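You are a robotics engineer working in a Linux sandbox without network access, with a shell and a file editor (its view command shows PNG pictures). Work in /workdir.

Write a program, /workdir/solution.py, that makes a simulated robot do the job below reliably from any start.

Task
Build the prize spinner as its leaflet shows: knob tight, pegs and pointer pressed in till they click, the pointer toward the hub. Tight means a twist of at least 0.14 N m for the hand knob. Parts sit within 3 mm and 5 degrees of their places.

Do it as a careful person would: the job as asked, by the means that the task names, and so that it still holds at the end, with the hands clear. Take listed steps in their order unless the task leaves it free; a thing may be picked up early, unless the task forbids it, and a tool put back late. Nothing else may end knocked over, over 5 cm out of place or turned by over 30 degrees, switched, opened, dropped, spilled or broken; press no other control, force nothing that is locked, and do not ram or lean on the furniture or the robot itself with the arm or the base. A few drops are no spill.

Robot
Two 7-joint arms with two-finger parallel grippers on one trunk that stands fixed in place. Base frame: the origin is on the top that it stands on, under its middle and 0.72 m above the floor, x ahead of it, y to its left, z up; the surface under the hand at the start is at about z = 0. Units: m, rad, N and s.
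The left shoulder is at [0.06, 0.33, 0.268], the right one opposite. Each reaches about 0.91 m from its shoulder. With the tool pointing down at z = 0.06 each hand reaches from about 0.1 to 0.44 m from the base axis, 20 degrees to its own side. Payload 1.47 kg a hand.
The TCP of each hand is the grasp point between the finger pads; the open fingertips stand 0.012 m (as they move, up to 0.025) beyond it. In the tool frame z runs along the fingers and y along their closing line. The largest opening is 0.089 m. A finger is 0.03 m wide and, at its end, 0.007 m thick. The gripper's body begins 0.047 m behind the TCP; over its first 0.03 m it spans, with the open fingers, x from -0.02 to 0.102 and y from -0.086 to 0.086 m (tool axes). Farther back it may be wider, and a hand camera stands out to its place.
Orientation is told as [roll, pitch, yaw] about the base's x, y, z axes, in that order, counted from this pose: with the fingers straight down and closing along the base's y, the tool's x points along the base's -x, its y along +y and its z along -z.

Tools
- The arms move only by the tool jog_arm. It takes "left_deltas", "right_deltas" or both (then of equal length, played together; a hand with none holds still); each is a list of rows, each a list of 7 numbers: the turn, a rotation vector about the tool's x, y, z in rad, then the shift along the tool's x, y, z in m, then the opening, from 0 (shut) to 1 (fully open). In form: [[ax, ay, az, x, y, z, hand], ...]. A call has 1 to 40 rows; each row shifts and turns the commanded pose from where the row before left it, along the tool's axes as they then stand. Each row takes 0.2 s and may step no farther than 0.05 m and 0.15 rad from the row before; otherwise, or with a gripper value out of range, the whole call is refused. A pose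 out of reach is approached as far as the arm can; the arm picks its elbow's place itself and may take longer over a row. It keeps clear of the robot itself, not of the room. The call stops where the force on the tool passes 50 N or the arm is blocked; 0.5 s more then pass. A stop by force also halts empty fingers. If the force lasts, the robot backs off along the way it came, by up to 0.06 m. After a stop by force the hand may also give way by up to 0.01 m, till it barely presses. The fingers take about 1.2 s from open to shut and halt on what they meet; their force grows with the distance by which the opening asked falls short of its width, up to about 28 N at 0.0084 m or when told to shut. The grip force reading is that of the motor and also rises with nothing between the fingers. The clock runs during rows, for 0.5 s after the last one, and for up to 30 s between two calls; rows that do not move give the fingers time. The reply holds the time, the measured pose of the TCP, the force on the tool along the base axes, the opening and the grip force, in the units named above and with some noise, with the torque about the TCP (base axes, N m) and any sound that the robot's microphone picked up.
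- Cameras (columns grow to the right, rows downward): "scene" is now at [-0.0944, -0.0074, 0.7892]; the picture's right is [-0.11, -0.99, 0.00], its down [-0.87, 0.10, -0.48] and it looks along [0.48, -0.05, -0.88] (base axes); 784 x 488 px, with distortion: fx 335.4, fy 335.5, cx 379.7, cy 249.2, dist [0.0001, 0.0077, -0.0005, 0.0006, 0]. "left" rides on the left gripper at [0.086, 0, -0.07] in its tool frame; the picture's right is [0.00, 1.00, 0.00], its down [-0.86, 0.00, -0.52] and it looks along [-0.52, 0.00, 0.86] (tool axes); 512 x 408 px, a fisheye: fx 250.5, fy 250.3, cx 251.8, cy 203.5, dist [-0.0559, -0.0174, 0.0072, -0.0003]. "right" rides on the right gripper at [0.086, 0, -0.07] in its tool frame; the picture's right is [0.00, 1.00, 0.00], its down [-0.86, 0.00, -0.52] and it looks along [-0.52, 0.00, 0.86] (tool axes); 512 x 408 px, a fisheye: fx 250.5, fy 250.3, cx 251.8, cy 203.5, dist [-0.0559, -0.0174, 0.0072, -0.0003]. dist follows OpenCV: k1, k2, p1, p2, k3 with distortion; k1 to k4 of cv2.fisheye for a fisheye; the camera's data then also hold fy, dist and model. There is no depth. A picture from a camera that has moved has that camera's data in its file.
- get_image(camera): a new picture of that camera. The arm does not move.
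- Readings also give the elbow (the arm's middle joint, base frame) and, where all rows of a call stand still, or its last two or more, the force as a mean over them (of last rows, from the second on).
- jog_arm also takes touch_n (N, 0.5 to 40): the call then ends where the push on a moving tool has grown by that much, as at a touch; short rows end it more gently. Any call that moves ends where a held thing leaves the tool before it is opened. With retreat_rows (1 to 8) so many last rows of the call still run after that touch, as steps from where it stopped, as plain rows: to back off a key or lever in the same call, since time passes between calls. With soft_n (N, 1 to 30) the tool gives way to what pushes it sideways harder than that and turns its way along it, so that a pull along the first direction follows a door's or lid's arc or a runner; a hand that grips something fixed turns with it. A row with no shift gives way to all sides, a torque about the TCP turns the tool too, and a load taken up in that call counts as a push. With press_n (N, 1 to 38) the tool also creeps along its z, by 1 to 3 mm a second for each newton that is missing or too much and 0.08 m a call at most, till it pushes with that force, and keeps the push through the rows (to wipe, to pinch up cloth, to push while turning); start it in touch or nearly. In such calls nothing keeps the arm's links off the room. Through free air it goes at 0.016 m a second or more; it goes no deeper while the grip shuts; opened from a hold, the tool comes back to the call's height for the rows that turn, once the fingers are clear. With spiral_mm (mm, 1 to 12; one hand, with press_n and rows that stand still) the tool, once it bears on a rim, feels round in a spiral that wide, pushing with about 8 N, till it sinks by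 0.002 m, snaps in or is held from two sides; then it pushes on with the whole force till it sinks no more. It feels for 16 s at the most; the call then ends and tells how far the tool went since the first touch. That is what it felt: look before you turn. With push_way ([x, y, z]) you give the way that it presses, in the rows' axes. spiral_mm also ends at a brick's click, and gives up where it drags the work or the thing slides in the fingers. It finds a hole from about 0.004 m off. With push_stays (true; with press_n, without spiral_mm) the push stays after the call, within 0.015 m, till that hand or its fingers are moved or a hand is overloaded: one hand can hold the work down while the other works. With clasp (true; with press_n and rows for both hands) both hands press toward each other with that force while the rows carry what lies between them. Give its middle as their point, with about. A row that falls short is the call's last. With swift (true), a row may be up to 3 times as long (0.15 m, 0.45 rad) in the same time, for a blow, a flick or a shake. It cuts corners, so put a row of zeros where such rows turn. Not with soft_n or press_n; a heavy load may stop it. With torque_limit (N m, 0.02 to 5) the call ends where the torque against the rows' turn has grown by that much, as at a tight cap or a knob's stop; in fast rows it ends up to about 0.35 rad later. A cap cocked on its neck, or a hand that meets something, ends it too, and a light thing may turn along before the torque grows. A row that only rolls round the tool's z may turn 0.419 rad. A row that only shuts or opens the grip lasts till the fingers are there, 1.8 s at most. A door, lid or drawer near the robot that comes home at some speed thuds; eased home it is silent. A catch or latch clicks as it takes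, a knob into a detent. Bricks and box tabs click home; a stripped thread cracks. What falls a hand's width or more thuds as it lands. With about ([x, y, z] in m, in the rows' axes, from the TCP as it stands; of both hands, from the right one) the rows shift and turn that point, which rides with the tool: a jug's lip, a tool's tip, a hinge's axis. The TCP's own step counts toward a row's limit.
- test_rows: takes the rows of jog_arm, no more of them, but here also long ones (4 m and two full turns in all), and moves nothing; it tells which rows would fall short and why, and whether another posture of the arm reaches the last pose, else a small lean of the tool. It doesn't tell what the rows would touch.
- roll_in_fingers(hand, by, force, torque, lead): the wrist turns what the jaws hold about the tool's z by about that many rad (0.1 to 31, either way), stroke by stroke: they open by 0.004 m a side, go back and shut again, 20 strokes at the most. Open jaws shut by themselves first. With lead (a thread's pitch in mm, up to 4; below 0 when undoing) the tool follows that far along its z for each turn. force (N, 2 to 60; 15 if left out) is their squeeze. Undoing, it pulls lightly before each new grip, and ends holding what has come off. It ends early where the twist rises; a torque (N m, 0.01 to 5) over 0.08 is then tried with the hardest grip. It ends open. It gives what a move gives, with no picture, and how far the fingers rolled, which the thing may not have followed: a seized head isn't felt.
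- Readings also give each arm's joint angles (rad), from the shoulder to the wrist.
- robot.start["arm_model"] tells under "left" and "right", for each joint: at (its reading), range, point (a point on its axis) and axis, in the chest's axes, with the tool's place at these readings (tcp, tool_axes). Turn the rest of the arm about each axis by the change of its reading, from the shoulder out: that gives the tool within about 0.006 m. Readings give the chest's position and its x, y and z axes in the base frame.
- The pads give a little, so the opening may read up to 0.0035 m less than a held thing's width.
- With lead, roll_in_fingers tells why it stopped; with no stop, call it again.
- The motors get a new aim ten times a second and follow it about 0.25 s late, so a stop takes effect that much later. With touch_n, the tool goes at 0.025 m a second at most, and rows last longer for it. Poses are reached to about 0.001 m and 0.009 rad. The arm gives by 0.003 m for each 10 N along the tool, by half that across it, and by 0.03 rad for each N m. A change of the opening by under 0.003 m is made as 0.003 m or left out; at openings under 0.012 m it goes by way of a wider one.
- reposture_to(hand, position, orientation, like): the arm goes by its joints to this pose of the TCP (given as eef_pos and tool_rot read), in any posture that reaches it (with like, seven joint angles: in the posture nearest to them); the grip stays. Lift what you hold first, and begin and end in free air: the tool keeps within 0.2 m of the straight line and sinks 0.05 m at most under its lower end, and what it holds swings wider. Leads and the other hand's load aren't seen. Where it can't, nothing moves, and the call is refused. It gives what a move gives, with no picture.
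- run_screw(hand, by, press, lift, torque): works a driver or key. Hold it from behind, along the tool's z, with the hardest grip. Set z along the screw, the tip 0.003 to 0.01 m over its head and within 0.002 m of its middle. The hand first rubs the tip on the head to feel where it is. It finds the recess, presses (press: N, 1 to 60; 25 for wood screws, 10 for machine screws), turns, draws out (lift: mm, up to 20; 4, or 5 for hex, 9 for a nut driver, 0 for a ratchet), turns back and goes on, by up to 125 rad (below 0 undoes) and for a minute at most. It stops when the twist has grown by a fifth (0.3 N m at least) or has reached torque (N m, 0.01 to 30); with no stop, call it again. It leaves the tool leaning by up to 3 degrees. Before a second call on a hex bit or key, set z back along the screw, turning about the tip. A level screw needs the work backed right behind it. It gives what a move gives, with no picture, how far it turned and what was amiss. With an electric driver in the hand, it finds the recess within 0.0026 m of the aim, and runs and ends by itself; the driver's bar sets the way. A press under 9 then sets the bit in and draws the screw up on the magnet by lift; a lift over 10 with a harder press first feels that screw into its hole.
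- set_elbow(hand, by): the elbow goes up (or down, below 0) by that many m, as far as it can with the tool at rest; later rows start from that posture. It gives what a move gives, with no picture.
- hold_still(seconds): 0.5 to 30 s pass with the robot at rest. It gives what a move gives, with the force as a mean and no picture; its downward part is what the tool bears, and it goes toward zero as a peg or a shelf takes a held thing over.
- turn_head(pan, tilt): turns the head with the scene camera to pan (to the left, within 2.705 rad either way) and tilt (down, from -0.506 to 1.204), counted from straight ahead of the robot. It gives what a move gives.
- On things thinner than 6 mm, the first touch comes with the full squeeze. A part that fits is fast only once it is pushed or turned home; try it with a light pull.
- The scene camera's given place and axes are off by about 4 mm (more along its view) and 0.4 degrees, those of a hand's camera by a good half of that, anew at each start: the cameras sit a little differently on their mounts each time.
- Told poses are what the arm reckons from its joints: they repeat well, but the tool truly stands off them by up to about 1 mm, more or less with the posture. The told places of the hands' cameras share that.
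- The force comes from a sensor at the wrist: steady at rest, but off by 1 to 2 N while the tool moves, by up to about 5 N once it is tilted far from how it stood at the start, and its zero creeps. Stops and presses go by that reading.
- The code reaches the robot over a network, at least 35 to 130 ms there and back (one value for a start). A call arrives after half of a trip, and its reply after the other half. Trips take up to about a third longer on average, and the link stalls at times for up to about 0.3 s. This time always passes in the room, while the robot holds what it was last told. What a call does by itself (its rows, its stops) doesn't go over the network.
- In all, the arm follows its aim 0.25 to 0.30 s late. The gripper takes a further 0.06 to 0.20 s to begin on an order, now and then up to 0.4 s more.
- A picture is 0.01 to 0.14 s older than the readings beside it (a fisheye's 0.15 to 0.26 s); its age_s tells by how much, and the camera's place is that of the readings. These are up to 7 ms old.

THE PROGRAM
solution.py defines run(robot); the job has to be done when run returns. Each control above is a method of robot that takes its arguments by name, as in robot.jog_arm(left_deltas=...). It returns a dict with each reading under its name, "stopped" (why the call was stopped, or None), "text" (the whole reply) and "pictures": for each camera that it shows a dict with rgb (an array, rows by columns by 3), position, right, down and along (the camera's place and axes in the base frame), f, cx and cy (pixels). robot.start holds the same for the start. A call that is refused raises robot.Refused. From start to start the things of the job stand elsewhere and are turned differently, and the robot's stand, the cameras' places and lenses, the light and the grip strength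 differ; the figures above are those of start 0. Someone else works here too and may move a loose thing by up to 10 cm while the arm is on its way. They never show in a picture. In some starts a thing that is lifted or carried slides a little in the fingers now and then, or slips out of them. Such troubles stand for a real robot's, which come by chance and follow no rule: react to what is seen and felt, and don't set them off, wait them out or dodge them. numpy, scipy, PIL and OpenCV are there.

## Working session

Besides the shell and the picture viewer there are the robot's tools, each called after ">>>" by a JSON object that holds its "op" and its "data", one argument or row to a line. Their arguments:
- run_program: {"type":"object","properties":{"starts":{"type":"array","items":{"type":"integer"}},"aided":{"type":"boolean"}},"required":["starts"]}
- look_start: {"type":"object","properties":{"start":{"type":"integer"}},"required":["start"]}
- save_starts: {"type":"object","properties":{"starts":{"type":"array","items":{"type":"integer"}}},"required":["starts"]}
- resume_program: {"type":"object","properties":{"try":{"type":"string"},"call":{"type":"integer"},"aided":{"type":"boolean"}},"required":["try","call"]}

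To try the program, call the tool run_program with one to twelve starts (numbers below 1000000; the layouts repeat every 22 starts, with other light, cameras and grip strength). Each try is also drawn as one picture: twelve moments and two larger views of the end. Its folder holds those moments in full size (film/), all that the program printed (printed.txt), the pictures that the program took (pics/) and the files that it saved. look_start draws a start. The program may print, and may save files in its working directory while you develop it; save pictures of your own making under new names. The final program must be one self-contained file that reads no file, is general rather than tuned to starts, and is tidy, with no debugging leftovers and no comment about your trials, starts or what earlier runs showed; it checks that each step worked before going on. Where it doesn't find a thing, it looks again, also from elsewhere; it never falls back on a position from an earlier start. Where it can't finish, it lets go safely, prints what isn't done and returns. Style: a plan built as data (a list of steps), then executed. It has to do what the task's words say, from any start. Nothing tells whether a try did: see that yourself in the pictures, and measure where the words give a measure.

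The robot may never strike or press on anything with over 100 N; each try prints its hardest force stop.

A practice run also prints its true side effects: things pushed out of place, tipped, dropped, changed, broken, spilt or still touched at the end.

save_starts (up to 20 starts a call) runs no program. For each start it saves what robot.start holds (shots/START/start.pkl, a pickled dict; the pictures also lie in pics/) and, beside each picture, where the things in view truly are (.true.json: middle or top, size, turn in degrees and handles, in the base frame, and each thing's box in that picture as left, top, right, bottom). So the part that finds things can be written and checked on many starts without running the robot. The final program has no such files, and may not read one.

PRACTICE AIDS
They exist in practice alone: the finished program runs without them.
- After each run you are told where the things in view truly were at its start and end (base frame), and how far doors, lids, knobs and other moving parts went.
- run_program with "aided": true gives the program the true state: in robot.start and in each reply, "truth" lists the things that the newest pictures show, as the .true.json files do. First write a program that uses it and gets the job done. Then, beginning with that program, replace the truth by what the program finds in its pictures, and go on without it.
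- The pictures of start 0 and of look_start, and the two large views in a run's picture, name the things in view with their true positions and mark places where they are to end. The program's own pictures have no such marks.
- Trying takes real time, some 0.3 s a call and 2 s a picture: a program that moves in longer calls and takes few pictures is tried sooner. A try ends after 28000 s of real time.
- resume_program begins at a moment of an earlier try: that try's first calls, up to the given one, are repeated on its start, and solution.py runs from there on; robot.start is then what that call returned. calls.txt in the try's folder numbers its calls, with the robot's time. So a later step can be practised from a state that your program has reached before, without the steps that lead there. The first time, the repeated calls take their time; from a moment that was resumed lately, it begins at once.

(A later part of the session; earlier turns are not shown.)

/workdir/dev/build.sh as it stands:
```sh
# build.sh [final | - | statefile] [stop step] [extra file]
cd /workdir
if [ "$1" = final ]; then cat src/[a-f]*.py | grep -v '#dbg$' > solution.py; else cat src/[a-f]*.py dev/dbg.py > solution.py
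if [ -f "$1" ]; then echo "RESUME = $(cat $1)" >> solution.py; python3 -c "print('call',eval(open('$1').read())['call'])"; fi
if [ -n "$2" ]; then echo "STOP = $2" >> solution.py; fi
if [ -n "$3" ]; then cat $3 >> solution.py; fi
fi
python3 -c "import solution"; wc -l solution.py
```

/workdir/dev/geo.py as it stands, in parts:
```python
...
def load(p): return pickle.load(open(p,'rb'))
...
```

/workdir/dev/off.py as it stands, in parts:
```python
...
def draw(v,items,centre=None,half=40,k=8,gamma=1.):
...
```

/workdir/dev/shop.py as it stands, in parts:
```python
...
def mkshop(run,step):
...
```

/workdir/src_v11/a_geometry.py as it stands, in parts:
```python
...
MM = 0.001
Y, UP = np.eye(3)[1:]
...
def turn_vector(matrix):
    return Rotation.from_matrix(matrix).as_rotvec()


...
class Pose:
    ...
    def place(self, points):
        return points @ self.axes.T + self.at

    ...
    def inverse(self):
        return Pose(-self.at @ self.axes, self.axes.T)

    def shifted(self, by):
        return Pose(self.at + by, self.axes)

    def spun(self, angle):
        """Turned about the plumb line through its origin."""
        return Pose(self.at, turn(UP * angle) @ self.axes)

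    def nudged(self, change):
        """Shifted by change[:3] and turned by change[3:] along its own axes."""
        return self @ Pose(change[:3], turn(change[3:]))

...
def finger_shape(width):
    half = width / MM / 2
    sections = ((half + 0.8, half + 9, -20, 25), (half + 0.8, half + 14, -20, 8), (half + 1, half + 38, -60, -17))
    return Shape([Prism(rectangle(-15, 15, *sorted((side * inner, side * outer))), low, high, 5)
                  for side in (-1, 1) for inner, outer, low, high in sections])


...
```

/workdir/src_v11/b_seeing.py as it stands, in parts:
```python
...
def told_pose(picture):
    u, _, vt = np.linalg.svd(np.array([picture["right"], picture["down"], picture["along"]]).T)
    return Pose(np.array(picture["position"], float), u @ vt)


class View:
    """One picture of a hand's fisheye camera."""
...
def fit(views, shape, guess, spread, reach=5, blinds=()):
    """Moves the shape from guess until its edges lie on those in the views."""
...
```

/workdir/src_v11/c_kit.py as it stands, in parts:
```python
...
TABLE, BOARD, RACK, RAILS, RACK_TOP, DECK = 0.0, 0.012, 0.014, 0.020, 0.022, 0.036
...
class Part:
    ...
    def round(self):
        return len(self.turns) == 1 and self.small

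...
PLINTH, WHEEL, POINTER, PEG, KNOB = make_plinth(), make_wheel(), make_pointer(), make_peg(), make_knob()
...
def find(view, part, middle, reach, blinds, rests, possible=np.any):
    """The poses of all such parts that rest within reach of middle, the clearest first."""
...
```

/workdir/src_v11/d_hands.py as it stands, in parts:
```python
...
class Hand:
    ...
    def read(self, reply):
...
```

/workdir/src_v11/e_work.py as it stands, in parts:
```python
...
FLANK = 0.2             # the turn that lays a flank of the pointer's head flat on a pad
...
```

View /workdir/v/m.png

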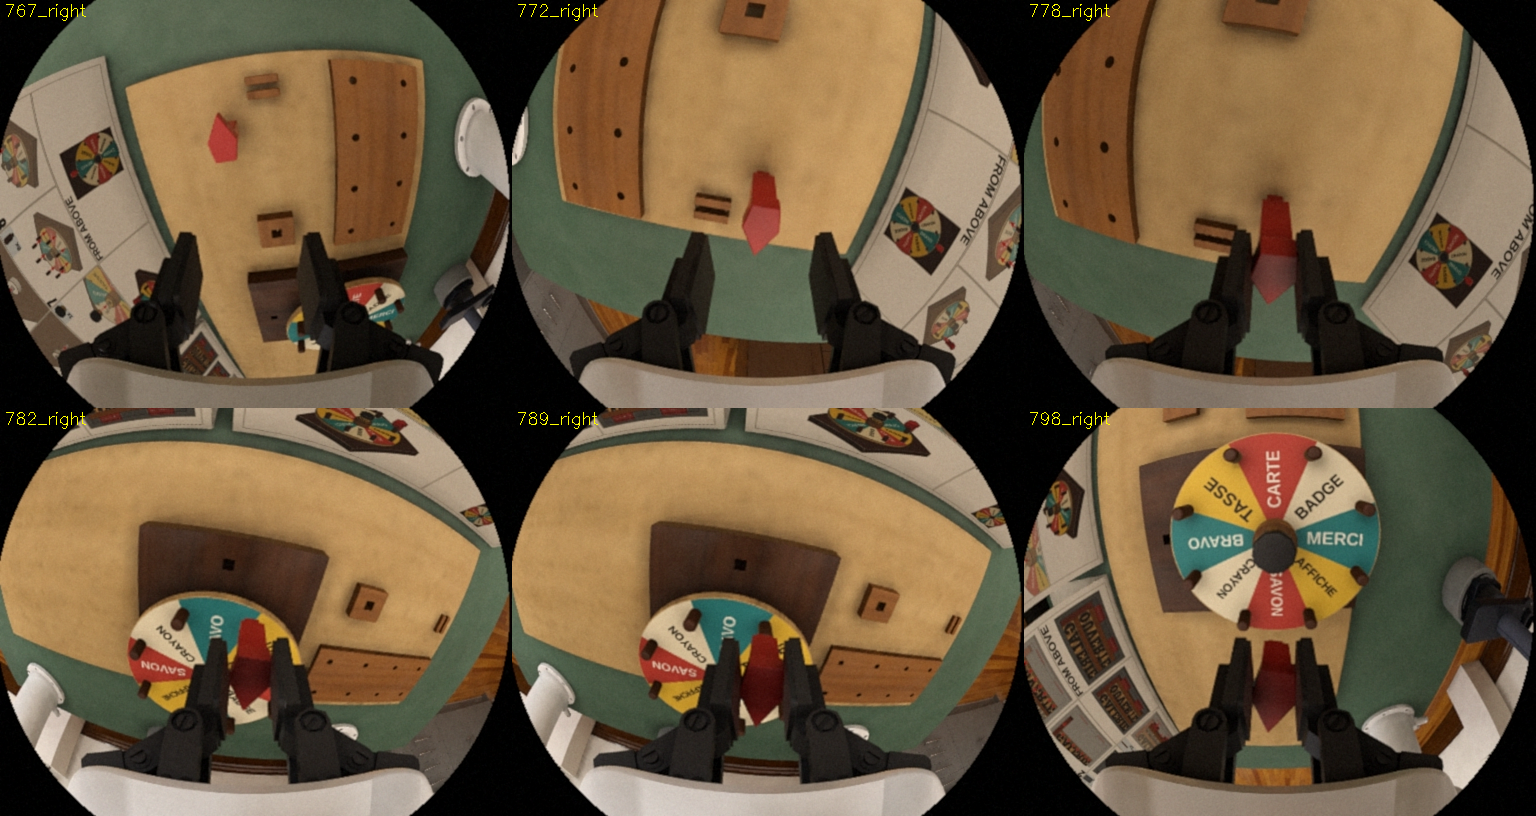

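```bash
cd /workdir; cat src/b_seeing.py; cat dev/shop.py; sed -n 140,384p src/c_kit.py
```

```text
# -------------------------------------------------------------------- seeing

def told_pose(picture):
    u, _, vt = np.linalg.svd(np.array([picture["right"], picture["down"], picture["along"]]).T)
    return Pose(np.array(picture["position"], float), u @ vt)


class View:
    """One picture of a hand's fisheye camera."""

    LAST_ROW = 335
    WIDEST_ANGLE = 0.98

    def __init__(self, picture, tool, mount):
        self.image = picture["rgb"].astype(np.float32)
        self.focal = np.array([picture["f"], picture["fy"]])
        self.centre = np.array([picture["cx"], picture["cy"]])
        self.distortion = np.r_[picture["dist"][:4][::-1], 1]
        self.told = told_pose(picture)
        self.camera = self.told.nudged(mount)
        self.tool = tool
        self.blinds = []        # shapes and poses of what is in the way

    @cached_property
    def board_colour(self):
        """The colour of the tan board, which is picked out against the hand's white body."""
        white = np.median(self.image[-28:-8, 200:310].reshape(-1, 3), axis=0) + 1
        pixels = self.image[:self.LAST_ROW:4, ::4].reshape(-1, 3) + 1
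        red, green, blue = np.log(pixels / white).T
        tan = pixels[(abs(red - green - 0.13) < 0.13) & (abs(blue - green + 0.33) < 0.17) & (green > -0.7)]
        if len(tan) < 50:
            return white * [1.42, 1.25, 0.93]
        return np.median(tan[tan[:, 1] >= np.percentile(tan[:, 1], 40)], axis=0)

    def project(self, points, camera=None):
        camera = camera or self.camera
        local = (points - camera.at) @ camera.axes
        across = np.hypot(local[..., 0], local[..., 1]) + 1e-12
        angle = np.arctan2(across, local[..., 2])
        spread = angle * np.polyval(self.distortion, np.minimum(angle, 1.3) ** 2) / across
        return local[..., :2] * spread[..., None] * self.focal + self.centre

    def between(self, a, b):
        """The angle that lies between two points."""
        return np.linalg.norm(unit(a - self.camera.at) - unit(b - self.camera.at))

    def frames(self, points):
        pixels = self.project(points)
        ahead = unit(points - self.camera.at) @ self.camera.axes[:, 2]
        return ((ahead > math.cos(self.WIDEST_ANGLE)) & (pixels > 5).all(-1)
                & (pixels < [self.image.shape[1] - 6, self.LAST_ROW]).all(-1))

    def shows(self, points, blinds=()):
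        shown = self.frames(points)
        for shape, pose in [*self.blinds, *blinds]:
            back = pose.inverse()
            shown &= ~shape.hides(back.place(points), back.place(self.camera.at), 0.8 * MM)
        return shown

    def sample(self, pixels):
        pixels = pixels.astype(np.float32)
        return cv2.remap(self.image, pixels[..., 0], pixels[..., 1], cv2.INTER_CUBIC)

    def match(self, shape, pose, reach, blinds=()):
        """Pairs the shape's visible edges with picture edges up to reach pixels away."""
        edges = shape.edges(pose.inverse().place(self.camera.at))
        edges = edges[self.shows(pose.place(edges[:, :3]), blinds)]
        if not len(edges):
            return Matches(self, np.zeros((0, 3)), *np.zeros((2, 0, 2)), np.zeros(0))
        pixels = self.project(pose.place(edges[:, :3]))
        along = unit(self.project(pose.place(edges[:, :3] + 0.1 * MM * edges[:, 3:])) - pixels)
        across = along[:, ::-1] * [1, -1]
        steps = np.arange(-reach - 2, reach + 2.01, 0.25)
        line = pixels[:, None] + steps[:, None] * across[:, None]
        profile = sum(self.sample(line + side * along[:, None]) for side in (-0.8, 0, 0.8)) / 3
        slope = 4 * np.linalg.norm(gaussian_filter1d(profile, 2.5, axis=1, order=1), axis=2)
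        before, peak, after = slope[:, :-2], slope[:, 1:-1], slope[:, 2:]
        steps = steps[1:-1]
        is_peak = (peak >= before) & (peak > after) & (abs(steps) <= reach)
        merit = is_peak * peak * np.exp(-0.5 * (steps / (0.7 * reach)) ** 2)
        best = np.arange(len(edges)), merit.argmax(1)
        bend = np.minimum(before[best] - 2 * peak[best] + after[best], -1e-6)
        offset = steps[best[1]] + 0.25 * np.clip(0.5 * (before[best] - after[best]) / bend, -1, 1)
        contrast = is_peak[best] * peak[best] / (4 + 0.06 * profile.mean((1, 2)))
        return Matches(self, edges[:, :3], pixels + offset[:, None] * across, across, np.clip(contrast, 0, 1) ** 2)


@dataclass
class Matches:
    view: View
    points: np.ndarray
    pixels: np.ndarray
    across: np.ndarray
    weights: np.ndarray

    def misses(self, pose, camera=None):
        return ((self.view.project(pose.place(self.points), camera) - self.pixels) * self.across).sum(1)


@dataclass
class Sighting:
    pose: Pose
    support: float      # share of the visible edges that the picture confirms
    count: int          # number of visible edge points


def clearest(sightings):
    return max(sightings, key=lambda sighting: sighting.support)


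def solve(misses, weights, change, spread, scale):
    """Improves change by robust least squares; its parts are expected to lie within spread."""
    spread = np.asarray(spread, float)
    free = np.flatnonzero(spread)
    change = change.copy()
    for _ in range(3):
        now = misses(change)
        slopes = np.array([misses(change + 1e-6 * np.eye(len(spread))[i]) - now for i in free]).T / 1e-6
        trust = weights / (scale ** 2 + now ** 2)
        normal = slopes.T @ (slopes * trust[:, None]) + np.diag(spread[free] ** -2)
        change[free] -= np.linalg.solve(normal, slopes.T @ (trust * now) + change[free] / spread[free] ** 2)
    return change


def fit(views, shape, guess, spread, reach=5, blinds=()):
    """Moves the shape from guess until its edges lie on those in the views."""
    def misses(change):
        return np.concatenate([matches.misses(guess.nudged(change)) for matches in found])

    change = np.zeros(6)
    for limit in [r for r in (12, 8, 5, 3, 2) if r <= reach] + [1.5, 1.5]:
        found = [view.match(shape, guess.nudged(change), limit, blinds) for view in views]
        weights = np.concatenate([matches.weights for matches in found])
        if len(weights) < 6:
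            return Sighting(guess, 0.0, len(weights))
        change = solve(misses, weights, change, spread, limit / 4)
    support = np.mean((abs(misses(change)) < 0.9) * np.sqrt(weights))
    return Sighting(guess.nudged(change), float(support), len(weights))


def crossing(views, points):
    """Where the lines from the views' cameras through the points come closest together."""
    rays = [unit(point - view.camera.at) for view, point in zip(views, points)]
    across = [1.002 * np.eye(3) - np.outer(ray, ray) for ray in rays]
    return np.linalg.solve(sum(across), sum(matrix @ point for matrix, point in zip(across, points)))


def finger_middle(view, width):
    """Where along the tool's y the middle between the fingertips shows, or None if they are unclear."""
    places = []
    for side in (-1, 1):
        edge = np.array([[0.015, side * (width / 2 + 0.0073), z, *UP] for z in np.linspace(0.017, 0.023, 8)])
        sighting = fit([view], Shape([], [edge]), view.tool, [0, 2 * MM, 0, 0, 0, 0], 3)
        if sighting.support < 0.8:
            return None
        places.append((view.tool.inverse() @ sighting.pose).at[1])
    return np.mean(places) if abs(places[0] - places[1]) < 2.5 * MM else None


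def fit_mount(views, shape, guess):
    """Finds how the camera really sits on its mount, from views of one thing that lies still."""
    def misses(change):
        return np.concatenate([m.misses(guess.nudged(change[:6]), m.view.told.nudged(change[6:])) for m in found])

    found = [view.match(shape, fit([view], shape, guess, FREE, 8).pose, 1.5) for view in views]
    weights = np.concatenate([matches.weights for matches in found])
    change = np.zeros(12)
    for scale in (3, 1, 0.5, 0.4):
        change = solve(misses, weights, change, FREE + [1 * MM] * 3 + [0.002] * 3, scale)
    return change[6:], guess.nudged(change[:6]), float(np.median(abs(misses(change))))

# offline workshop from a state file
exec(open('/workdir/dev/off.py').read())
for f in ('d_hands','e_work'): exec(open(f'/workdir/src/{f}.py').read())
def mkshop(run,step):
    st=eval(open(f'/workdir/runs/{run}/state{step:02d}.txt').read())
    P=lambda p: None if p is None else Pose(np.array(p[0]),np.array(p[1]))
    shop=Workshop.__new__(Workshop); parts={p.name:p for p in (COLLAR,BEARING,WHEEL,WASHER,KNOB)}
    shop.plinth,shop.wheel,shop.stack,shop.pegged=P(st['plinth']),P(st['wheel']),[parts[n] for n in st['stack']],set(st['pegged'])
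    shop.height_error=st['other']['height_error']; shop.failed_grasps=0; shop.sighted={}; shop.proud=None
    st2=eval(open(sorted(glob.glob(f'/workdir/runs/{run}/state0[02].txt'))[-1]).read()) if glob.glob(f'/workdir/runs/{run}/state0[02].txt') else st
    pl=P(st2['plinth']); shop.board=Pose(level(pl.place(BOARD_MIDDLE))+UP*BOARD).spun(pl.yaw); w=st2['sighted'].get('wheel')
    shop.loose_wheel=Pose(np.array([0,0,-1.]) if not w else np.array(w[0] if len(w[0])==3 else w[0][0]))
    shop.hands={}
    for side,h in st['hands'].items():
        hand=Hand.__new__(Hand); hand.side=side; hand.sign=1 if side=='left' else -1; hand.shoulder=np.array([.06,.33*hand.sign,.268]); hand.mount=np.array(h['mount']); hand.load=None; hand.middles=h['middles']
        shop.hands[side]=hand
    return shop
def slook(shop,run,n):
    f=glob.glob(f'/workdir/runs/{run}/look{n:03d}_*.pkl')[0]
    return loadview(f,shop.hands['left' if 'left' in f.split('/')[-1] else 'right'].mount)
def tr(v,name): return [(*np.round(np.array(t['centre'])*1000).astype(int).tolist(),t['tilt']) for t in v.truth if name in t['name']]

def toppled_ring(part, *colour):
    height = part.height / MM
    shape = Shape(part.shape.solids, [trace(circle(4.1, 12), z) for z in (0, height)])
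    core = np.concatenate([trace(circle(0.35 * part.width / MM, 8), share * height)[:, :3] for share in (0.15, 0.85)])
    return toppled(part, shape, height / 2, core, colour, (30, 60, 90))


PLINTH, WHEEL, POINTER, PEG, KNOB = make_plinth(), make_wheel(), make_pointer(), make_peg(), make_knob()
COLLAR = ring("collar", 14.9, 14, 5, FLOORS, (1.0, 2.4), (-0.35, 0), (0.15, 0.55))
BEARING = ring("bearing", 11.6, 9, 2, FLOORS, (0.55, 2.2), (-0.35, 0), (0.15, 0.55))
WASHER = ring("washer", 12.7, 4, -0.3, (RAILS, BOARD, TABLE), (0.25, 1.7), (-0.35, 0.35), (-1.5, 0.1))
TOPPLED = {
    COLLAR: toppled_ring(COLLAR, (0.6, 2.4), (-0.35, 0.05), (0.1, 0.55)),
    BEARING: toppled_ring(BEARING, (0.3, 2.2), (-0.35, 0.05), (0.1, 0.55)),
    WASHER: toppled_ring(WASHER, (0.1, 1.7), (-0.2, 0.45), (-2.5, -0.2)),
    KNOB: toppled(KNOB, Shape([Prism(circle(15.2), 10.6, 21), Prism(circle(8.5), 0, 10.6)], [trace(circle(3, 12), 0)]),
                  15, trace(circle(13, 12), 16)[:, :3], ((0.03, 0.75), (-0.35, 0.15), (0.05, 0.65)), (55, 90, 180)),
    PEG: toppled(PEG, Shape([Prism(circle(5.8, 16), 8, 29.8, 1.5), Prism(circle(3.1, 12), 0, 8, 1.5)]),
                 19, np.outer(range(12, 28, 2), UP * MM), ((0.08, 0.55), (-0.1, 0.5), (-0.1, 0.45)), (90, 180)),
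    POINTER: toppled(POINTER, POINTER.shape, 52.5, np.outer(range(5, 62, 6), UP * MM),
                     ((0.15, 1.2), (0.45, 2.2), (-0.1, 0.7)), (68, 88)),
}
WHEEL_OUTLINE = Shape(WHEEL.shape.solids)
RACK_HOLES = np.array([[x, -195 - 58 * row, 0] for x in (-121, -61) for row in range(4)]) * MM
RACK_SHAPE = Shape([Prism(circle(40), -20, 6.5)])
FURNITURE = Shape([Prism(rectangle(*sides), -40, top, 1000) for *sides, top in (     # about the middle of the board
    (-500, 500, -700, 700, -12),    # table
    (-160, 160, -400, 400, 0),      # board
    (-139, -39, -390, -176, 10),    # peg rack
    (10, 50, -230, -190, 14),       # pointer's stand
    (10, 40, -379, -357, 8))])      # washer's rails


# ------------------------------------------------------------------- finding

def colours(view, points):
    """Brightness, log red/green and log blue/green at the points, relative to the board."""
    rgb = (view.sample(view.project(points)[None])[0].clip(0) + 2) / view.board_colour
    return np.c_[rgb.mean(1), np.log(rgb[:, [0, 2]] / rgb[:, [1]])]


def within(seen, limits):
    return ((seen >= limits[:, 0]) & (seen <= limits[:, 1])).all(1)


def has_colours(view, part, pose, blinds=()):
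    for points, limits in part.swatches:
        points = pose.place(points)
        points = points[view.shows(points, blinds)]
        if len(points) < 2:
            return False
        seen = colours(view, points)
        if np.mean(within(seen, limits)) < (0.4 if part.fallen else 0.7):
            return False
    if part.bored:
        bore = colours(view, pose.place(trace(circle(1.5, 4), part.face.top[0, 2] / MM)[:, :3]))
        return bore[:, 0].min() < 0.55 * np.percentile(seen[:, 0], 20) or np.median(bore[:, 2]) > seen[:, 2].max() + 0.3
    return True


def plan_grid(middle, cell, half):
    offsets = np.arange(-half, half + 1) * cell
    return middle + np.dstack([*np.meshgrid(offsets, offsets), np.zeros([len(offsets)] * 2)])


def outline_places(view, outlines, cell, middle, reach, count):
    """Where, on middle's level and within reach of it, the picture's edges best follow one of the outlines.

    Gives pairs of an outline's number and a place.
    """
    margin = math.ceil(max(abs(outline[:, :2]).max() for outline in outlines) / cell) + 1
    grid = plan_grid(middle, cell, math.ceil(reach / cell) + margin)
    plan = cv2.GaussianBlur(view.sample(view.project(grid)), (0, 0), 0.8)
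    slope = cv2.Sobel(plan, cv2.CV_32F, 1, 0, scale=1 / 8) + 1j * cv2.Sobel(plan, cv2.CV_32F, 0, 1, scale=1 / 8)
    floor = (2 + 0.02 * plan.mean(2)) ** 2
    grain = view.frames(grid) * (slope ** 2).sum(2) / ((abs(slope) ** 2).sum(2) + floor)
    grain = np.dstack([grain.real, grain.imag]).astype(np.float32)
    scores = []
    for outline in outlines:
        across = -(outline[:, 3] + 1j * outline[:, 4]) ** 2
        stencil = np.zeros((2 * margin + 1, 2 * margin + 1, 2), np.float32)
        columns, rows = (np.round(outline[:, :2] / cell).astype(int) + margin).T
        np.add.at(stencil, (rows, columns), np.c_[across.real, across.imag] / len(outline))
        scores.append(cv2.matchTemplate(grain, stencil, cv2.TM_CCORR))
    best, which = np.max(scores, axis=0), np.argmax(scores, axis=0)
    rows, columns = np.nonzero((best == cv2.dilate(best, np.ones((7, 7)))) & (best > 0.15))
    return [(which[rows[i], columns[i]], grid[rows[i] + margin, columns[i] + margin])
            for i in np.argsort(-best[rows, columns])[:count]]


def standing_guesses(view, part, middle, reach):
    """Poses on the floor around middle at which the part's top face seems to show."""
    turns = [Pose(-part.eye).spun(angle) for angle in part.turns]
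    outlines = [pose.place_edges(part.face.top) for pose in turns]
    return [turns[number].shifted(place) for number, place in
            outline_places(view, outlines, part.cell, middle + part.eye, reach, 80 if part.small else 4)]


def cast_outline(shape, pose, eye):
    """The shape's edges as they show from eye against the level z = 0."""
    edges = pose.place_edges(shape.edges(pose.inverse().place(eye)))
    here, onward = (eye + (points - eye) * eye[2] / (eye[2] - points[:, 2:])
                    for points in (edges[:, :3], edges[:, :3] + 0.1 * MM * edges[:, 3:]))
    return np.c_[here, unit(onward - here)]


def toppled_guesses(view, part, middle, reach, possible):
    """Poses on the floor around middle at which the toppled part's outline seems to show, where its colour does."""
    spots = plan_grid(middle, 3 * MM, math.ceil(reach / (3 * MM))).reshape(-1, 3)
    spots = spots[view.shows(spots + UP * 8 * MM)]
    spots = spots[within(colours(view, spots + UP * 8 * MM), part.swatches[0][1])] if len(spots) else spots
    poses = [part.resting(np.zeros(3), axes) for axes in part.attitudes(np.radians(np.arange(0, 360, 15)), part.tilts)]
    poses = [pose.shifted(-level(pose.place(part.middle))) for pose in poses]
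    tiles = np.round((spots - middle) / 0.06)
    for tile in np.unique(tiles, axis=0):
        patch = spots[(tiles == tile).all(1)]
        if len(patch) >= 4 and any(map(possible, patch)):
            centre = (patch.min(0) + patch.max(0)) / 2
            outlines = [cast_outline(part.shape, pose, view.camera.at - centre) for pose in poses]
            span = np.ptp(patch, axis=0).max() / 2 + 0.015
            for number, place in outline_places(view, outlines, part.cell, centre, span, 8):
                if possible(place):
                    yield poses[number].shifted(place)


def is_racked(part, pose):
    """Whether the part stands in a hole of its rack."""
    return part.rests[0] == RACK and abs(pose.at[2] - RACK) < MM


def settle_wheel(view, guess, spread, blinds=()):
    """Fits the wheel in the turn, nearest to that of guess, at which its colours come right."""
    best = clearest(fit([view], WHEEL.shape, guess.nudged(np.r_[0, 0, 0, UP * angle]), spread, 5, blinds)
                    for angle in np.radians([0, -15, 15, -7, 7, 22]))
    for sectors in (0, 1, -1, 2):
        pose = best.pose.nudged(np.r_[0, 0, 0, UP * sectors * SECTOR])
        if has_colours(view, WHEEL, pose, blinds):
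            return Sighting(pose, best.support, best.count)
    return Sighting(guess, 0.0, 0)


def leaning_guesses(view, middle, reach, possible):
    """Poses around middle at which the wheel's rim seems to show if it leans on something, where its red does."""
    attitudes = WHEEL.attitudes(np.radians(np.arange(0, 360, 20)), np.radians([8, 14, 21, 28, 35]))
    poses = [WHEEL.resting(np.zeros(3), axes) for axes in attitudes]
    face = np.concatenate([trace(circle(radius, 40), 35, 100)[:, :3] for radius in (40, 60, 80)])
    for tile in filter(possible, plan_grid(middle, 0.04, int(reach / 0.04)).reshape(-1, 3)):
        if np.mean(view.frames(tile + face) & within(colours(view, tile + face), WHEEL.swatches[1][1])) > 0.12:
            outlines = [cast_outline(WHEEL_OUTLINE, pose, view.camera.at - tile) for pose in poses]
            for number, place in outline_places(view, outlines, WHEEL.cell, tile, 0.03, 1):
                yield poses[number].shifted(place)


def sight_wheel(view, middle, reach, blinds, possible):
    """Sightings of the wheel on the floor around middle: lying flat or, if that is unclear, leaning on something."""
    found = [settle_wheel(view, pose, ON_BOARD, blinds) for pose in standing_guesses(view, WHEEL, middle, reach)]
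    if not any(sighting.support > 0.8 for sighting in found):
        rims = [fit([view], WHEEL_OUTLINE, pose, ANYHOW, 12, blinds)
                for pose in leaning_guesses(view, middle, reach, possible)]
        found += [settle_wheel(view, rim.pose, FREE, blinds) for rim in rims if rim.support > 0.6]
    return found


def stands_out(view, part, pose):
    """How clearly the part's colour differs from that of its surroundings, taken evenly over all its sides."""
    eye = pose.inverse().place(view.camera.at)
    edges = part.shape.edges(eye)
    aside = 2.5 * MM * unit(np.cross(edges[:, 3:], edges[:, :3] - eye))
    around, aside = np.r_[edges[:, :3] + aside, edges[:, :3] - aside], np.r_[aside, -aside] @ pose.axes.T
    outside = ~part.shape.hides(around + 0.05 * unit(around - eye), eye, 1.5 * MM)
    around, aside = pose.place(around[outside]), aside[outside]
    seen, body = colours(view, around), np.median(colours(view, pose.place(part.swatches[0][0])), axis=0)
    contrast = abs(np.log(seen[:, 0] / body[0])) + 2 * abs(seen[:, 1:] - body[1:]).sum(1)
    contrast = np.minimum(1, contrast / max(0.25, 0.5 * np.median(contrast))) * (0.5 + 0.5 * view.shows(around))
    sides = np.round(np.arctan2(aside[:, 1], aside[:, 0]) / SECTOR) % 8
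    return np.mean([contrast[sides == side].mean() for side in np.unique(sides)])


def grounded(views, part, pose, solids):
    """The nearest pose at which the part rests on one of the solids: in the line of sight of one view, else plumb."""
    way = unit(pose.place(part.middle) - views[0].camera.at) if len(views) == 1 else -UP
    steps = np.arange(-50, 51, 2) * MM
    points = pose.place(part.shape.rims) + steps[:, None, None] * way
    sunk = np.any([shape.holds(place.inverse().place(points), -2 * MM).any(1) for shape, place in solids], axis=0)
    return pose.shifted(way * min(steps[:-1][sunk[1:] & ~sunk[:-1]] - MM, key=abs, default=0.0))


def settle_toppled(views, part, guess, solids):
    """Fits a toppled part that lies on or against the solids."""
    pose = fit(views, part.shape, guess, ANYHOW, 5, solids).pose
    sighting = fit(views, part.shape, grounded(views, part, pose, solids), SNUG, 2, solids)
    sighting.support *= np.mean([stands_out(view, part, sighting.pose) for view in views]) ** 2
    return sighting


def measure_toppled(views, part, poses, solids):
    """The pose of a toppled part that agrees with two views, given its pose in each; None if there is none."""
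    middle = crossing(views, [pose.place(part.middle) for pose in poses])
    ways = [bearing(side * pose.axes[:, 2]) for pose in poses for side in (1, -1)]
    tilts = (0.0, *part.tilts) if part.height < part.width else part.tilts
    best = clearest(settle_toppled(views, part, Pose(middle - axes @ part.middle, axes), solids)
                    for axes in part.attitudes(ways, tilts))
    print("   measured", best.pose.place(part.middle) / MM, "tilt %.0f way %.0f sup %.2f" % (math.degrees(best.pose.tilt), math.degrees(bearing(best.pose.axes[:, 2])), best.support))  #dbg
    if best.support < 0.6:
        return None
    if not part.round:
        return best.pose
    axes, = part.attitudes([bearing(best.pose.axes[:, 2])], [min(tilts, key=lambda tilt: abs(tilt - best.pose.tilt))])
    return Pose(best.pose.place(part.middle) - axes @ part.middle, axes)


def find(view, part, middle, reach, blinds, rests, possible=np.any):
    """The poses of all such parts that rest within reach of middle, the clearest first."""
    clarity = part.clarity - (0.05 if part.fallen else 0.15) * (reach < 0.03)
    spread = SLIDE if part.round else SLIDE_AND_TURN if part.small else ON_BOARD

    def merit(sighting):
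        return sighting.support + 0.12 * (abs(sighting.pose.at[2] - part.rests[0]) < MM and not part.fallen)

    def apart(*sightings):
        point = part.middle if part.fallen else part.eye
        return view.between(*(sighting.pose.place(point) for sighting in sightings)) > 0.05

    found = []
    for floor in (level(middle) + UP * rest for rest in rests):
        if part.fallen:
            for guess in toppled_guesses(view, part, floor, reach, possible):
                pose = grounded([view], part, guess, blinds)
                if has_colours(view, part, pose, blinds):
                    found.append(settle_toppled([view], part, pose, blinds))
        elif part is WHEEL:
            found += sight_wheel(view, floor, reach, blinds, possible)
        else:
            for pose in standing_guesses(view, part, floor, reach):
                if possible(pose.at) and has_colours(view, part, pose, blinds):
                    rack = [(RACK_SHAPE, pose)] if is_racked(part, pose) else []
                    found += [fit([view], part.shape, pose, spread, pixels, [*blinds, *rack]) for pixels in (3, 5)]
    distinct = []
    for sighting in sorted(found, key=merit, reverse=True):
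        if (sighting.support > clarity and sighting.count >= 15 and has_colours(view, part, sighting.pose, blinds)
                and all(apart(sighting, other) for other in distinct)):
            distinct.append(sighting)
    if distinct: print("    found", part.name, [(*np.round(s.pose.at / MM, 1).tolist(), round(float(s.support), 2), *[round(math.degrees(s.pose.tilt))] * (part.fallen or part is WHEEL)) for s in distinct])  #dbg
    return [sighting.pose for sighting in distinct]
```

```bash
cd /workdir; sh dev/build.sh; cat dev/off.py; cat dev/e_ptr.py | head -60; cat dev/e_slip.py
```

```text
2047 solution.py
import sys,glob,pickle,re
sys.path.insert(0,'/workdir/dev')
for f in sorted(glob.glob('/workdir/src/[a-c]*.py')): exec(open(f).read())
from geo import save
np.set_printoptions(precision=2,suppress=True,linewidth=220)
def loadview(path,mount=np.zeros(6)):
    p,r,tr=pickle.load(open(path,'rb')); side='left' if 'left' in path.split('/')[-1] else 'right'
    tool=Pose(np.array(r[side+'_eef_pos']),Rotation.from_euler('xyz',r[side+'_tool_rot']).as_matrix()@TOOL_DOWN)
    v=View(p,tool,mount); v.blinds.append((finger_shape(r[side+'_width']),tool)); v.truth=tr; v.side=side; v.reply=r; return v
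def look(run,n,mount=np.zeros(6)): return loadview(glob.glob(f'/workdir/runs/{run}/look{n:03d}_*.pkl')[0],mount)
def oldview(path,side,width,mount=np.zeros(6)):
    p,r=pickle.load(open(path,'rb'))
    A=np.array([[0,1,0],[-.857,0,-.515],[-.515,0,.857]]).T
    u,_,vt=np.linalg.svd(np.array([p['right'],p['down'],p['along']]).T); R=(u@vt)@A.T
    tool=Pose(np.array(p['position'])-R@[.086,0,-.07],R)
    v=View(p,tool,mount); v.blinds.append((finger_shape(width),tool)); v.truth=r.get('truth'); return v
def draw(v,items,centre=None,half=40,k=8,gamma=1.):
    im=(255*(np.clip(v.image,0,255)/255)**gamma).astype(np.uint8)
    if centre is None: c=np.array([256,204]); x0,y0=0,0; crop=im
    else:
        c=v.project(centre[None])[0].round().astype(int); x0,y0=c-half
        crop=cv2.copyMakeBorder(im,200,200,200,200,cv2.BORDER_CONSTANT)[y0+200:y0+200+2*half,x0+200:x0+200+2*half]
    crop=cv2.resize(crop,None,fx=k,fy=k,interpolation=cv2.INTER_CUBIC)
    for shape,pose,*bl in items:
        m=v.match(shape,pose,1.5,*bl)
        for p,q,w in zip(v.project(pose.place(m.points)),m.pixels,m.weights):
            a=tuple(int(t) for t in (p-[x0,y0]+.5)*k); b=tuple(int(t) for t in (q-[x0,y0]+.5)*k)
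            cv2.circle(crop,a,1,(0,255,0) if w>.3 else (255,0,255),-1)
            if w>.3 and k>3: cv2.line(crop,a,b,(0,255,255),1)
    return crop
def run(robot):
    robot = Spy(robot); self = Workshop(robot); load_state(self); hand = self.hands['right']; part=POINTER
    def truth(tag): print(tag,[(t['name'],np.round(np.array(t["centre"])*1000).tolist(), t["tilt"],t['yaw']) for t in robot.truth if "pointer" in t["name"] or 'plinth' in t['name']])
    self.pick(hand, part); truth('picked')
    def over_socket(height): return self.plinth @ Pose(SOCKET + UP * height)
    for h in (0.03,0.008):
        hand.travel(hand.holding_at(over_socket(h)))
        view = hand.look(); truth('over')
        self.check_hold(hand, view)
        blinds = self.built() + [(part.shape, view.tool @ hand.load.hold)]
        sighting = fit([view], PLINTH.shape, self.plinth, [2 * MM, 2 * MM, 0.1 * MM, 0, 0, 0.05], 8, blinds)
        print("  plinth", sighting.pose.at / MM, np.degrees(sighting.pose.yaw), sighting.support, sighting.count)
        self.plinth = sighting.pose
        sighting = fit([view], Shape([], [PLINTH.shape.marks]), self.plinth, [MM, MM, 0, 0, 0, 0], 3, blinds)
        print("  socket", sighting.pose.at / MM, sighting.support, sighting.count)
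        self.plinth = sighting.pose
    mouth = over_socket(0)
    hand.move(hand.holding_at(over_socket(2*MM)),0.01)
    idle = hand.force[2]
    for dx,dy in [(0,0),(0,0),(0,-.5),(0,.5),(.5,0),(-.5,0),(0,-1),(0,1),(1,0),(-1,0),(0,0),(0,0)]:
        spot=mouth.shifted(np.array([dx,dy,0])*MM)
        hand.jog([hand.holding_at(spot.shifted(UP*h*MM)) for h in (3,3,2,1)])
        log=['at %s'%np.round((hand.carried.at-mouth.at)/MM,2)]
        for height, force in hand.push(hand.load.hold.at, spot.at, idle):
            log.append('%.1f/%.1f'%((mouth.at[2]-height)/MM,force))
            if force>6 or mouth.at[2]-height>5*MM: break
        print('TRY',dx,dy,' '.join(log), np.round((hand.carried.at-mouth.at)/MM,2))
        if mouth.at[2]-height>1.5*MM: last=(dx,dy)
        if (dx,dy)!=(0,0) or 1:
            log=[]
            for i in range(10):
                hand.jog([hand.aim.shifted(UP*1.5*MM)]); log.append('%.1f/%.1f'%((mouth.at[2]-hand.carried.at[2])/MM,hand.force[2]-idle))
                if hand.carried.at[2]>mouth.at[2]+1*MM or hand.force[2]-idle<-3: break
            print('  up',' '.join(log))
    for n in range(6):
        spot=mouth.shifted(np.array([*last,0])*MM)
        hand.jog([hand.holding_at(spot.shifted(UP*h*MM)) for h in (3,3,2,1)])
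        log=[]
        for height, force in hand.push(hand.load.hold.at, spot.at, idle):
            d=(mouth.at[2]-height)/MM
            log.append('%.1f/%.1f%s'%(d,force,' SNAP'*hand.clicked))
            if force>(6 if d<1.5 else 20) or d>14.5 or hand.clicked: break
        print('FINAL',' '.join(log))
        if d>1.5: break
    hand.ease(); hand.look(); truth('held'); hand.release(); hand.look(); truth('released'); hand.rise(); hand.look(); self.overlook(hand); hand.look(); truth('end')
    print("\n"*60)

import random
_move = Hand.move
def _slipping_move(hand, goal, step=0.04):
    part = hand.load and hand.load.part
    if part and DROPS.get(part.name) and np.linalg.norm(level(goal.at - hand.aim.at)) > 0.05:
        DROPS[part.name] -= 1
        poses = hand.path(goal, 0.04); k = random.randint(0, len(poses) - 1)
        rows, before = [], hand.aim
        for i, pose in enumerate(poses):
            s = before.inverse() @ pose; before = pose
            rows.append([*map(float, np.r_[turn_vector(s.axes), s.at]), 0.0 if i < k - 2 else (part.width + 0.006) / FULL_WIDTH])
        hand.opening = part.width + 0.006; hand.load = None
        hand.read(hand.robot.jog_arm(**{hand.side + "_deltas": rows[:40]})); hand.aim = hand.tool
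        hand.lost_at = poses[min(k + 1, len(poses) - 1)].at
        time.sleep(1.5)
        tr = hand.robot.r.get_image(camera='scene').get('truth', []); hand.robot.calls += 1
        print("DROP", part.name, k, len(poses), [(np.round(np.array(t['centre']) * 1000).astype(int).tolist(), t['tilt']) for t in tr if part.name == t['name'].split()[-1] and (part is not PEG or t['tilt'] > 5)])
        raise Trouble(f"the {part.name} slipped out of the fingers")
    return _move(hand, goal, step)
Hand.move = _slipping_move
_run0 = _run
def _run(robot):
    random.seed(int(robot.start['right_eef_pos'][0] * 1e4) + SEED)
    _run0(robot)
SEED = 0
```

>>> {"op": "run_program", "data": {
  "starts": [1025],
  "aided": true
}}

```text
start 1025: the program ran to its end; ended at 1068 s after 660 calls; force stops 0; side effects: none; picture: runs/077_start1025/film.png
truly, at the start (base frame, m): spinner plinth middle [0.318, -0.079, 0.055], turned -91.0 degrees; axle collar middle [0.249, 0.327, 0.019], turned -91.0 degrees; thrust bearing middle [0.248, 0.252, 0.017], turned -91.0 degrees; thick washer middle [0.379, -0.398, 0.022], turned -91.0 degrees; painted wheel middle [0.421, 0.273, 0.026], turned -91.0 degrees; wheel peg middle [0.236, -0.223, 0.029], turned -1.0 degrees; wheel peg middle [0.236, -0.281, 0.029], turned -1.0 degrees; wheel peg middle [0.235, -0.339, 0.029], turned -1.0 degrees; wheel peg middle [0.234, -0.397, 0.029], turned -1.0 degrees; wheel peg middle [0.296, -0.223, 0.029], turned -1.0 degrees; wheel peg middle [0.296, -0.281, 0.029], turned -1.0 degrees; wheel peg middle [0.295, -0.339, 0.029], turned -1.0 degrees; wheel peg middle [0.294, -0.397, 0.029], turned -1.0 degrees; hand knob middle [0.38, -0.32, 0.023], turned -1.0 degrees;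 wheel pointer middle [0.38, -0.24, 0.046], turned -91.0 degrees; spinner board middle [0.359, -0.029, 0.013], turned -91.0 degrees
truly, at the end (base frame, m): spinner plinth middle [0.318, -0.078, 0.055], turned -91.0 degrees; thick washer middle [0.293, -0.078, 0.088], turned -145.0 degrees; painted wheel middle [0.293, -0.078, 0.072], turned -91.0 degrees; wheel peg middle [0.263, -0.003, 0.075], turned -138.0 degrees; wheel peg middle [0.218, -0.107, 0.076], turned -27.0 degrees; wheel peg middle [0.261, -0.151, 0.075], turned 30.0 degrees; wheel peg middle [0.367, -0.109, 0.075], turned 142.0 degrees; wheel peg middle [0.325, -0.004, 0.075], turned -175.0 degrees; wheel peg middle [0.323, -0.152, 0.076], turned 67.0 degrees; wheel peg middle [0.368, -0.048, 0.075], turned 162.0 degrees; wheel peg middle [0.219, -0.046, 0.075], turned -39.0 degrees; hand knob middle [0.293, -0.078, 0.102], turned 93.0 degrees; wheel pointer middle [0.399, -0.08, 0.056], turned -90.0 degrees; spinner board middle [0.359, -0.029, 0.013], turned -91.0 degrees; leaflet middle [0.632, -0.27, 0.133], turned -90.0 degrees; leaflet middle [0.632, 0.17, 0.133], turned -90.0 degrees
```

```bash
cd /workdir; grep -v '^\s*$' runs/077_start1025/printed.txt | grep -n -i 'slip\|cannot\|pointer' | cut -c1-220 | tail -30; cat > /tmp/t782.py <<'EOF'
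exec(open('/workdir/dev/shop.py').read())
import json
from PIL import Image
shop=mkshop('077_start1025',25); hand=shop.hands['right']
def pv(n,width,run='075_start1025'):
    p=json.load(open(f'/workdir/runs/{run}/pics/{n}_right.json')); p['rgb']=np.array(Image.open(f'/workdir/runs/{run}/pics/{n}_right.png').convert('RGB'))
    st=eval(open('/workdir/runs/077_start1025/state25.txt').read())
    places=[Pose(np.array(a),np.array(b)) for a,b in st['hands']['right']['places']]
    tool=Pose(np.mean([q.at for q in places],axis=0),Rotation.from_matrix([q.axes for q in places]).mean().as_matrix())
    v=View(p,told_pose(p)@tool,hand.mount); v.blinds.append((finger_shape(width),v.tool)); return v
v=pv(772,.048)
pose=find(v,POINTER,np.array([.41,-.365,0]),.03,[],[BOARD])[0]; print(pose.at,pose.yaw)
v=pv(778,.0218); hold=v.tool.inverse()@pose; hold=hold.shifted(-Y*hold.place(POINTER.middle)[1]); print(hold.at/MM)
ims=[]
for n in (778,782,789):
    v=pv(n,.0218); head=v.tool@hold@Pose(POINTER.eye)
    res=[]
    for angle in (0,-FLANK,FLANK):
      for pitch in np.arange(-.5,.51,.1):
        for drop in (0,3,6):
          g=(head.spun(angle).nudged(np.r_[0,0,-.012,Y*pitch])@Pose(-POINTER.eye+UP*.012)).shifted(-UP*drop*MM)
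          s=fit([v],POINTER.shape,g,[3*MM,1*MM,1*MM,.01,.04,.05],5); res.append((s.support,angle,pitch,drop,s))
    res.sort(key=lambda r:-r[0])
    for r in res[:6]:
        ch=(v.tool@hold).inverse()@r[4].pose
        print(n,'%.2f'%r[0],r[1],round(r[2],1),r[3],'tenon',ch.at/MM,'head',(ch.place(POINTER.eye)-POINTER.eye)/MM,np.degrees(turn_vector(ch.axes)),r[4].count)
    ims.append(np.hstack([draw(v,[(POINTER.shape,p)],(v.tool@hold).place(POINTER.middle),60,4,.6) for p in (v.tool@hold,res[0][4].pose)]))
cv2.imwrite('/workdir/v/m.png',np.vstack(ims)[...,::-1])
EOF
python3 /tmp/t782.py
```

```text
551:== press in the pointer (call 599, look 100, t 990)
553:    found pointer [(385.2, -239.8, 14.0, 0.96)]
555:    found pointer [(386.2, -240.4, 14.0, 0.87)]
556:    found pointer [(386.2, -240.4, 14.0, 0.87)]
559:    found pointer [(386.2, -240.2, 14.0, 0.87)]
561:    found pointer [(386.2, -240.2, 14.0, 0.88)]
564:   T look 103 [386.0, -239.0, 84.0] [('pointer', 380, -240, 46, 0)]
566:   T look 104 [406.0, -101.0, 182.0] [('pointer', 399, -102, 143, 0)]
569:   T look 105 [406.0, -101.0, 131.0] [('pointer', 399, -101, 93, 0)]
570:   hold pointer [-0.163  -0.9557  0.0006] [-0.394   0.      0.9217] sup 0.78 0.73
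608:  pointer [-0.6004  0.449   0.    ] 0.9541345238685608 102
    found pointer [(414.1, -363.9, 12.0, 0.83)]
[ 0.41 -0.36  0.01] 1.5697627612372587
[-0.62 -0.06 73.68]
778 0.83 0 -0.0 3 tenon [-1.15 -0.58 -1.71] head [-1.08 -0.81 -1.71] [0.2  0.05 4.05] 116
778 0.82 0 0.1 0 tenon [-1.8  -0.73 -1.88] head [-1.28 -0.86 -1.88] [0.13 0.46 3.91] 116
778 0.82 0.2 -0.0 3 tenon [-1.11 -0.6  -1.68] head [-1.01 -0.78 -1.68] [0.17 0.08 4.26] 116
778 0.82 0 0.1 3 tenon [-1.18 -0.59 -1.7 ] head [-1.04 -0.79 -1.7 ] [0.18 0.12 4.1 ] 116
778 0.81 0 -0.0 0 tenon [-1.01 -0.56 -1.51] head [-0.88 -0.76 -1.52] [0.18 0.12 4.14] 116
778 0.80 0.2 -0.0 0 tenon [-1.   -0.58 -1.49] head [-0.85 -0.74 -1.49] [0.15 0.13 4.29] 116
782 0.59 0 0.1 0 tenon [-5.41  0.12 -2.65] head [-0.2   0.39 -2.86] [-0.2   4.67  1.27] 104
782 0.58 0 0.1 3 tenon [-5.78 -0.06 -3.05] head [-0.6   0.29 -3.27] [-0.27  4.65  1.24] 105
782 0.58 0.2 0.1 3 tenon [-4.74 -0.51 -4.95] head [-1.78 -0.28 -5.02] [-0.1   2.66  4.73] 105
782 0.57 0 0.3 6 tenon [-13.91  -1.27  -2.76] head [ 3.5  -0.8  -5.18] [-0.31 15.79  0.81] 96
782 0.56 0 -0.0 3 tenon [-1.02 -0.   -3.25] head [-0.2   0.18 -3.26] [-0.13  0.75  4.78] 106
782 0.55 0 0.2 6 tenon [-12.62  -1.    -3.5 ] head [ 2.62 -0.84 -5.34] [-0.   13.78  1.23] 98
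789 0.57 -0.2 0.3 6 tenon [-15.82   3.39  -3.16] head [ 3.48 -1.54 -6.34] [  2.25  18.04 -14.33] 104
789 0.56 -0.2 0.3 3 tenon [-14.7    3.16  -1.55] head [ 3.45 -0.6  -4.29] [  1.89  16.76 -10.46] 94
789 0.55 -0.2 0.4 6 tenon [-19.21   2.67  -2.14] head [ 3.9  -1.54 -6.61] [  1.22  21.54 -13.98] 98
789 0.55 0 -0.4 6 tenon [19.69 -0.88 -3.47] head [-5.16 -0.45 -8.49] [ -0.35 -22.84  -0.22] 116
789 0.55 -0.2 0.4 3 tenon [-18.35   2.63  -0.05] head [ 5.22 -1.37 -4.68] [  1.11  21.96 -13.29] 98
789 0.55 -0.2 0.5 6 tenon [-27.38   4.67   1.43] head [ 5.19 -2.21 -7.91] [  1.96  31.39 -16.29] 78
```

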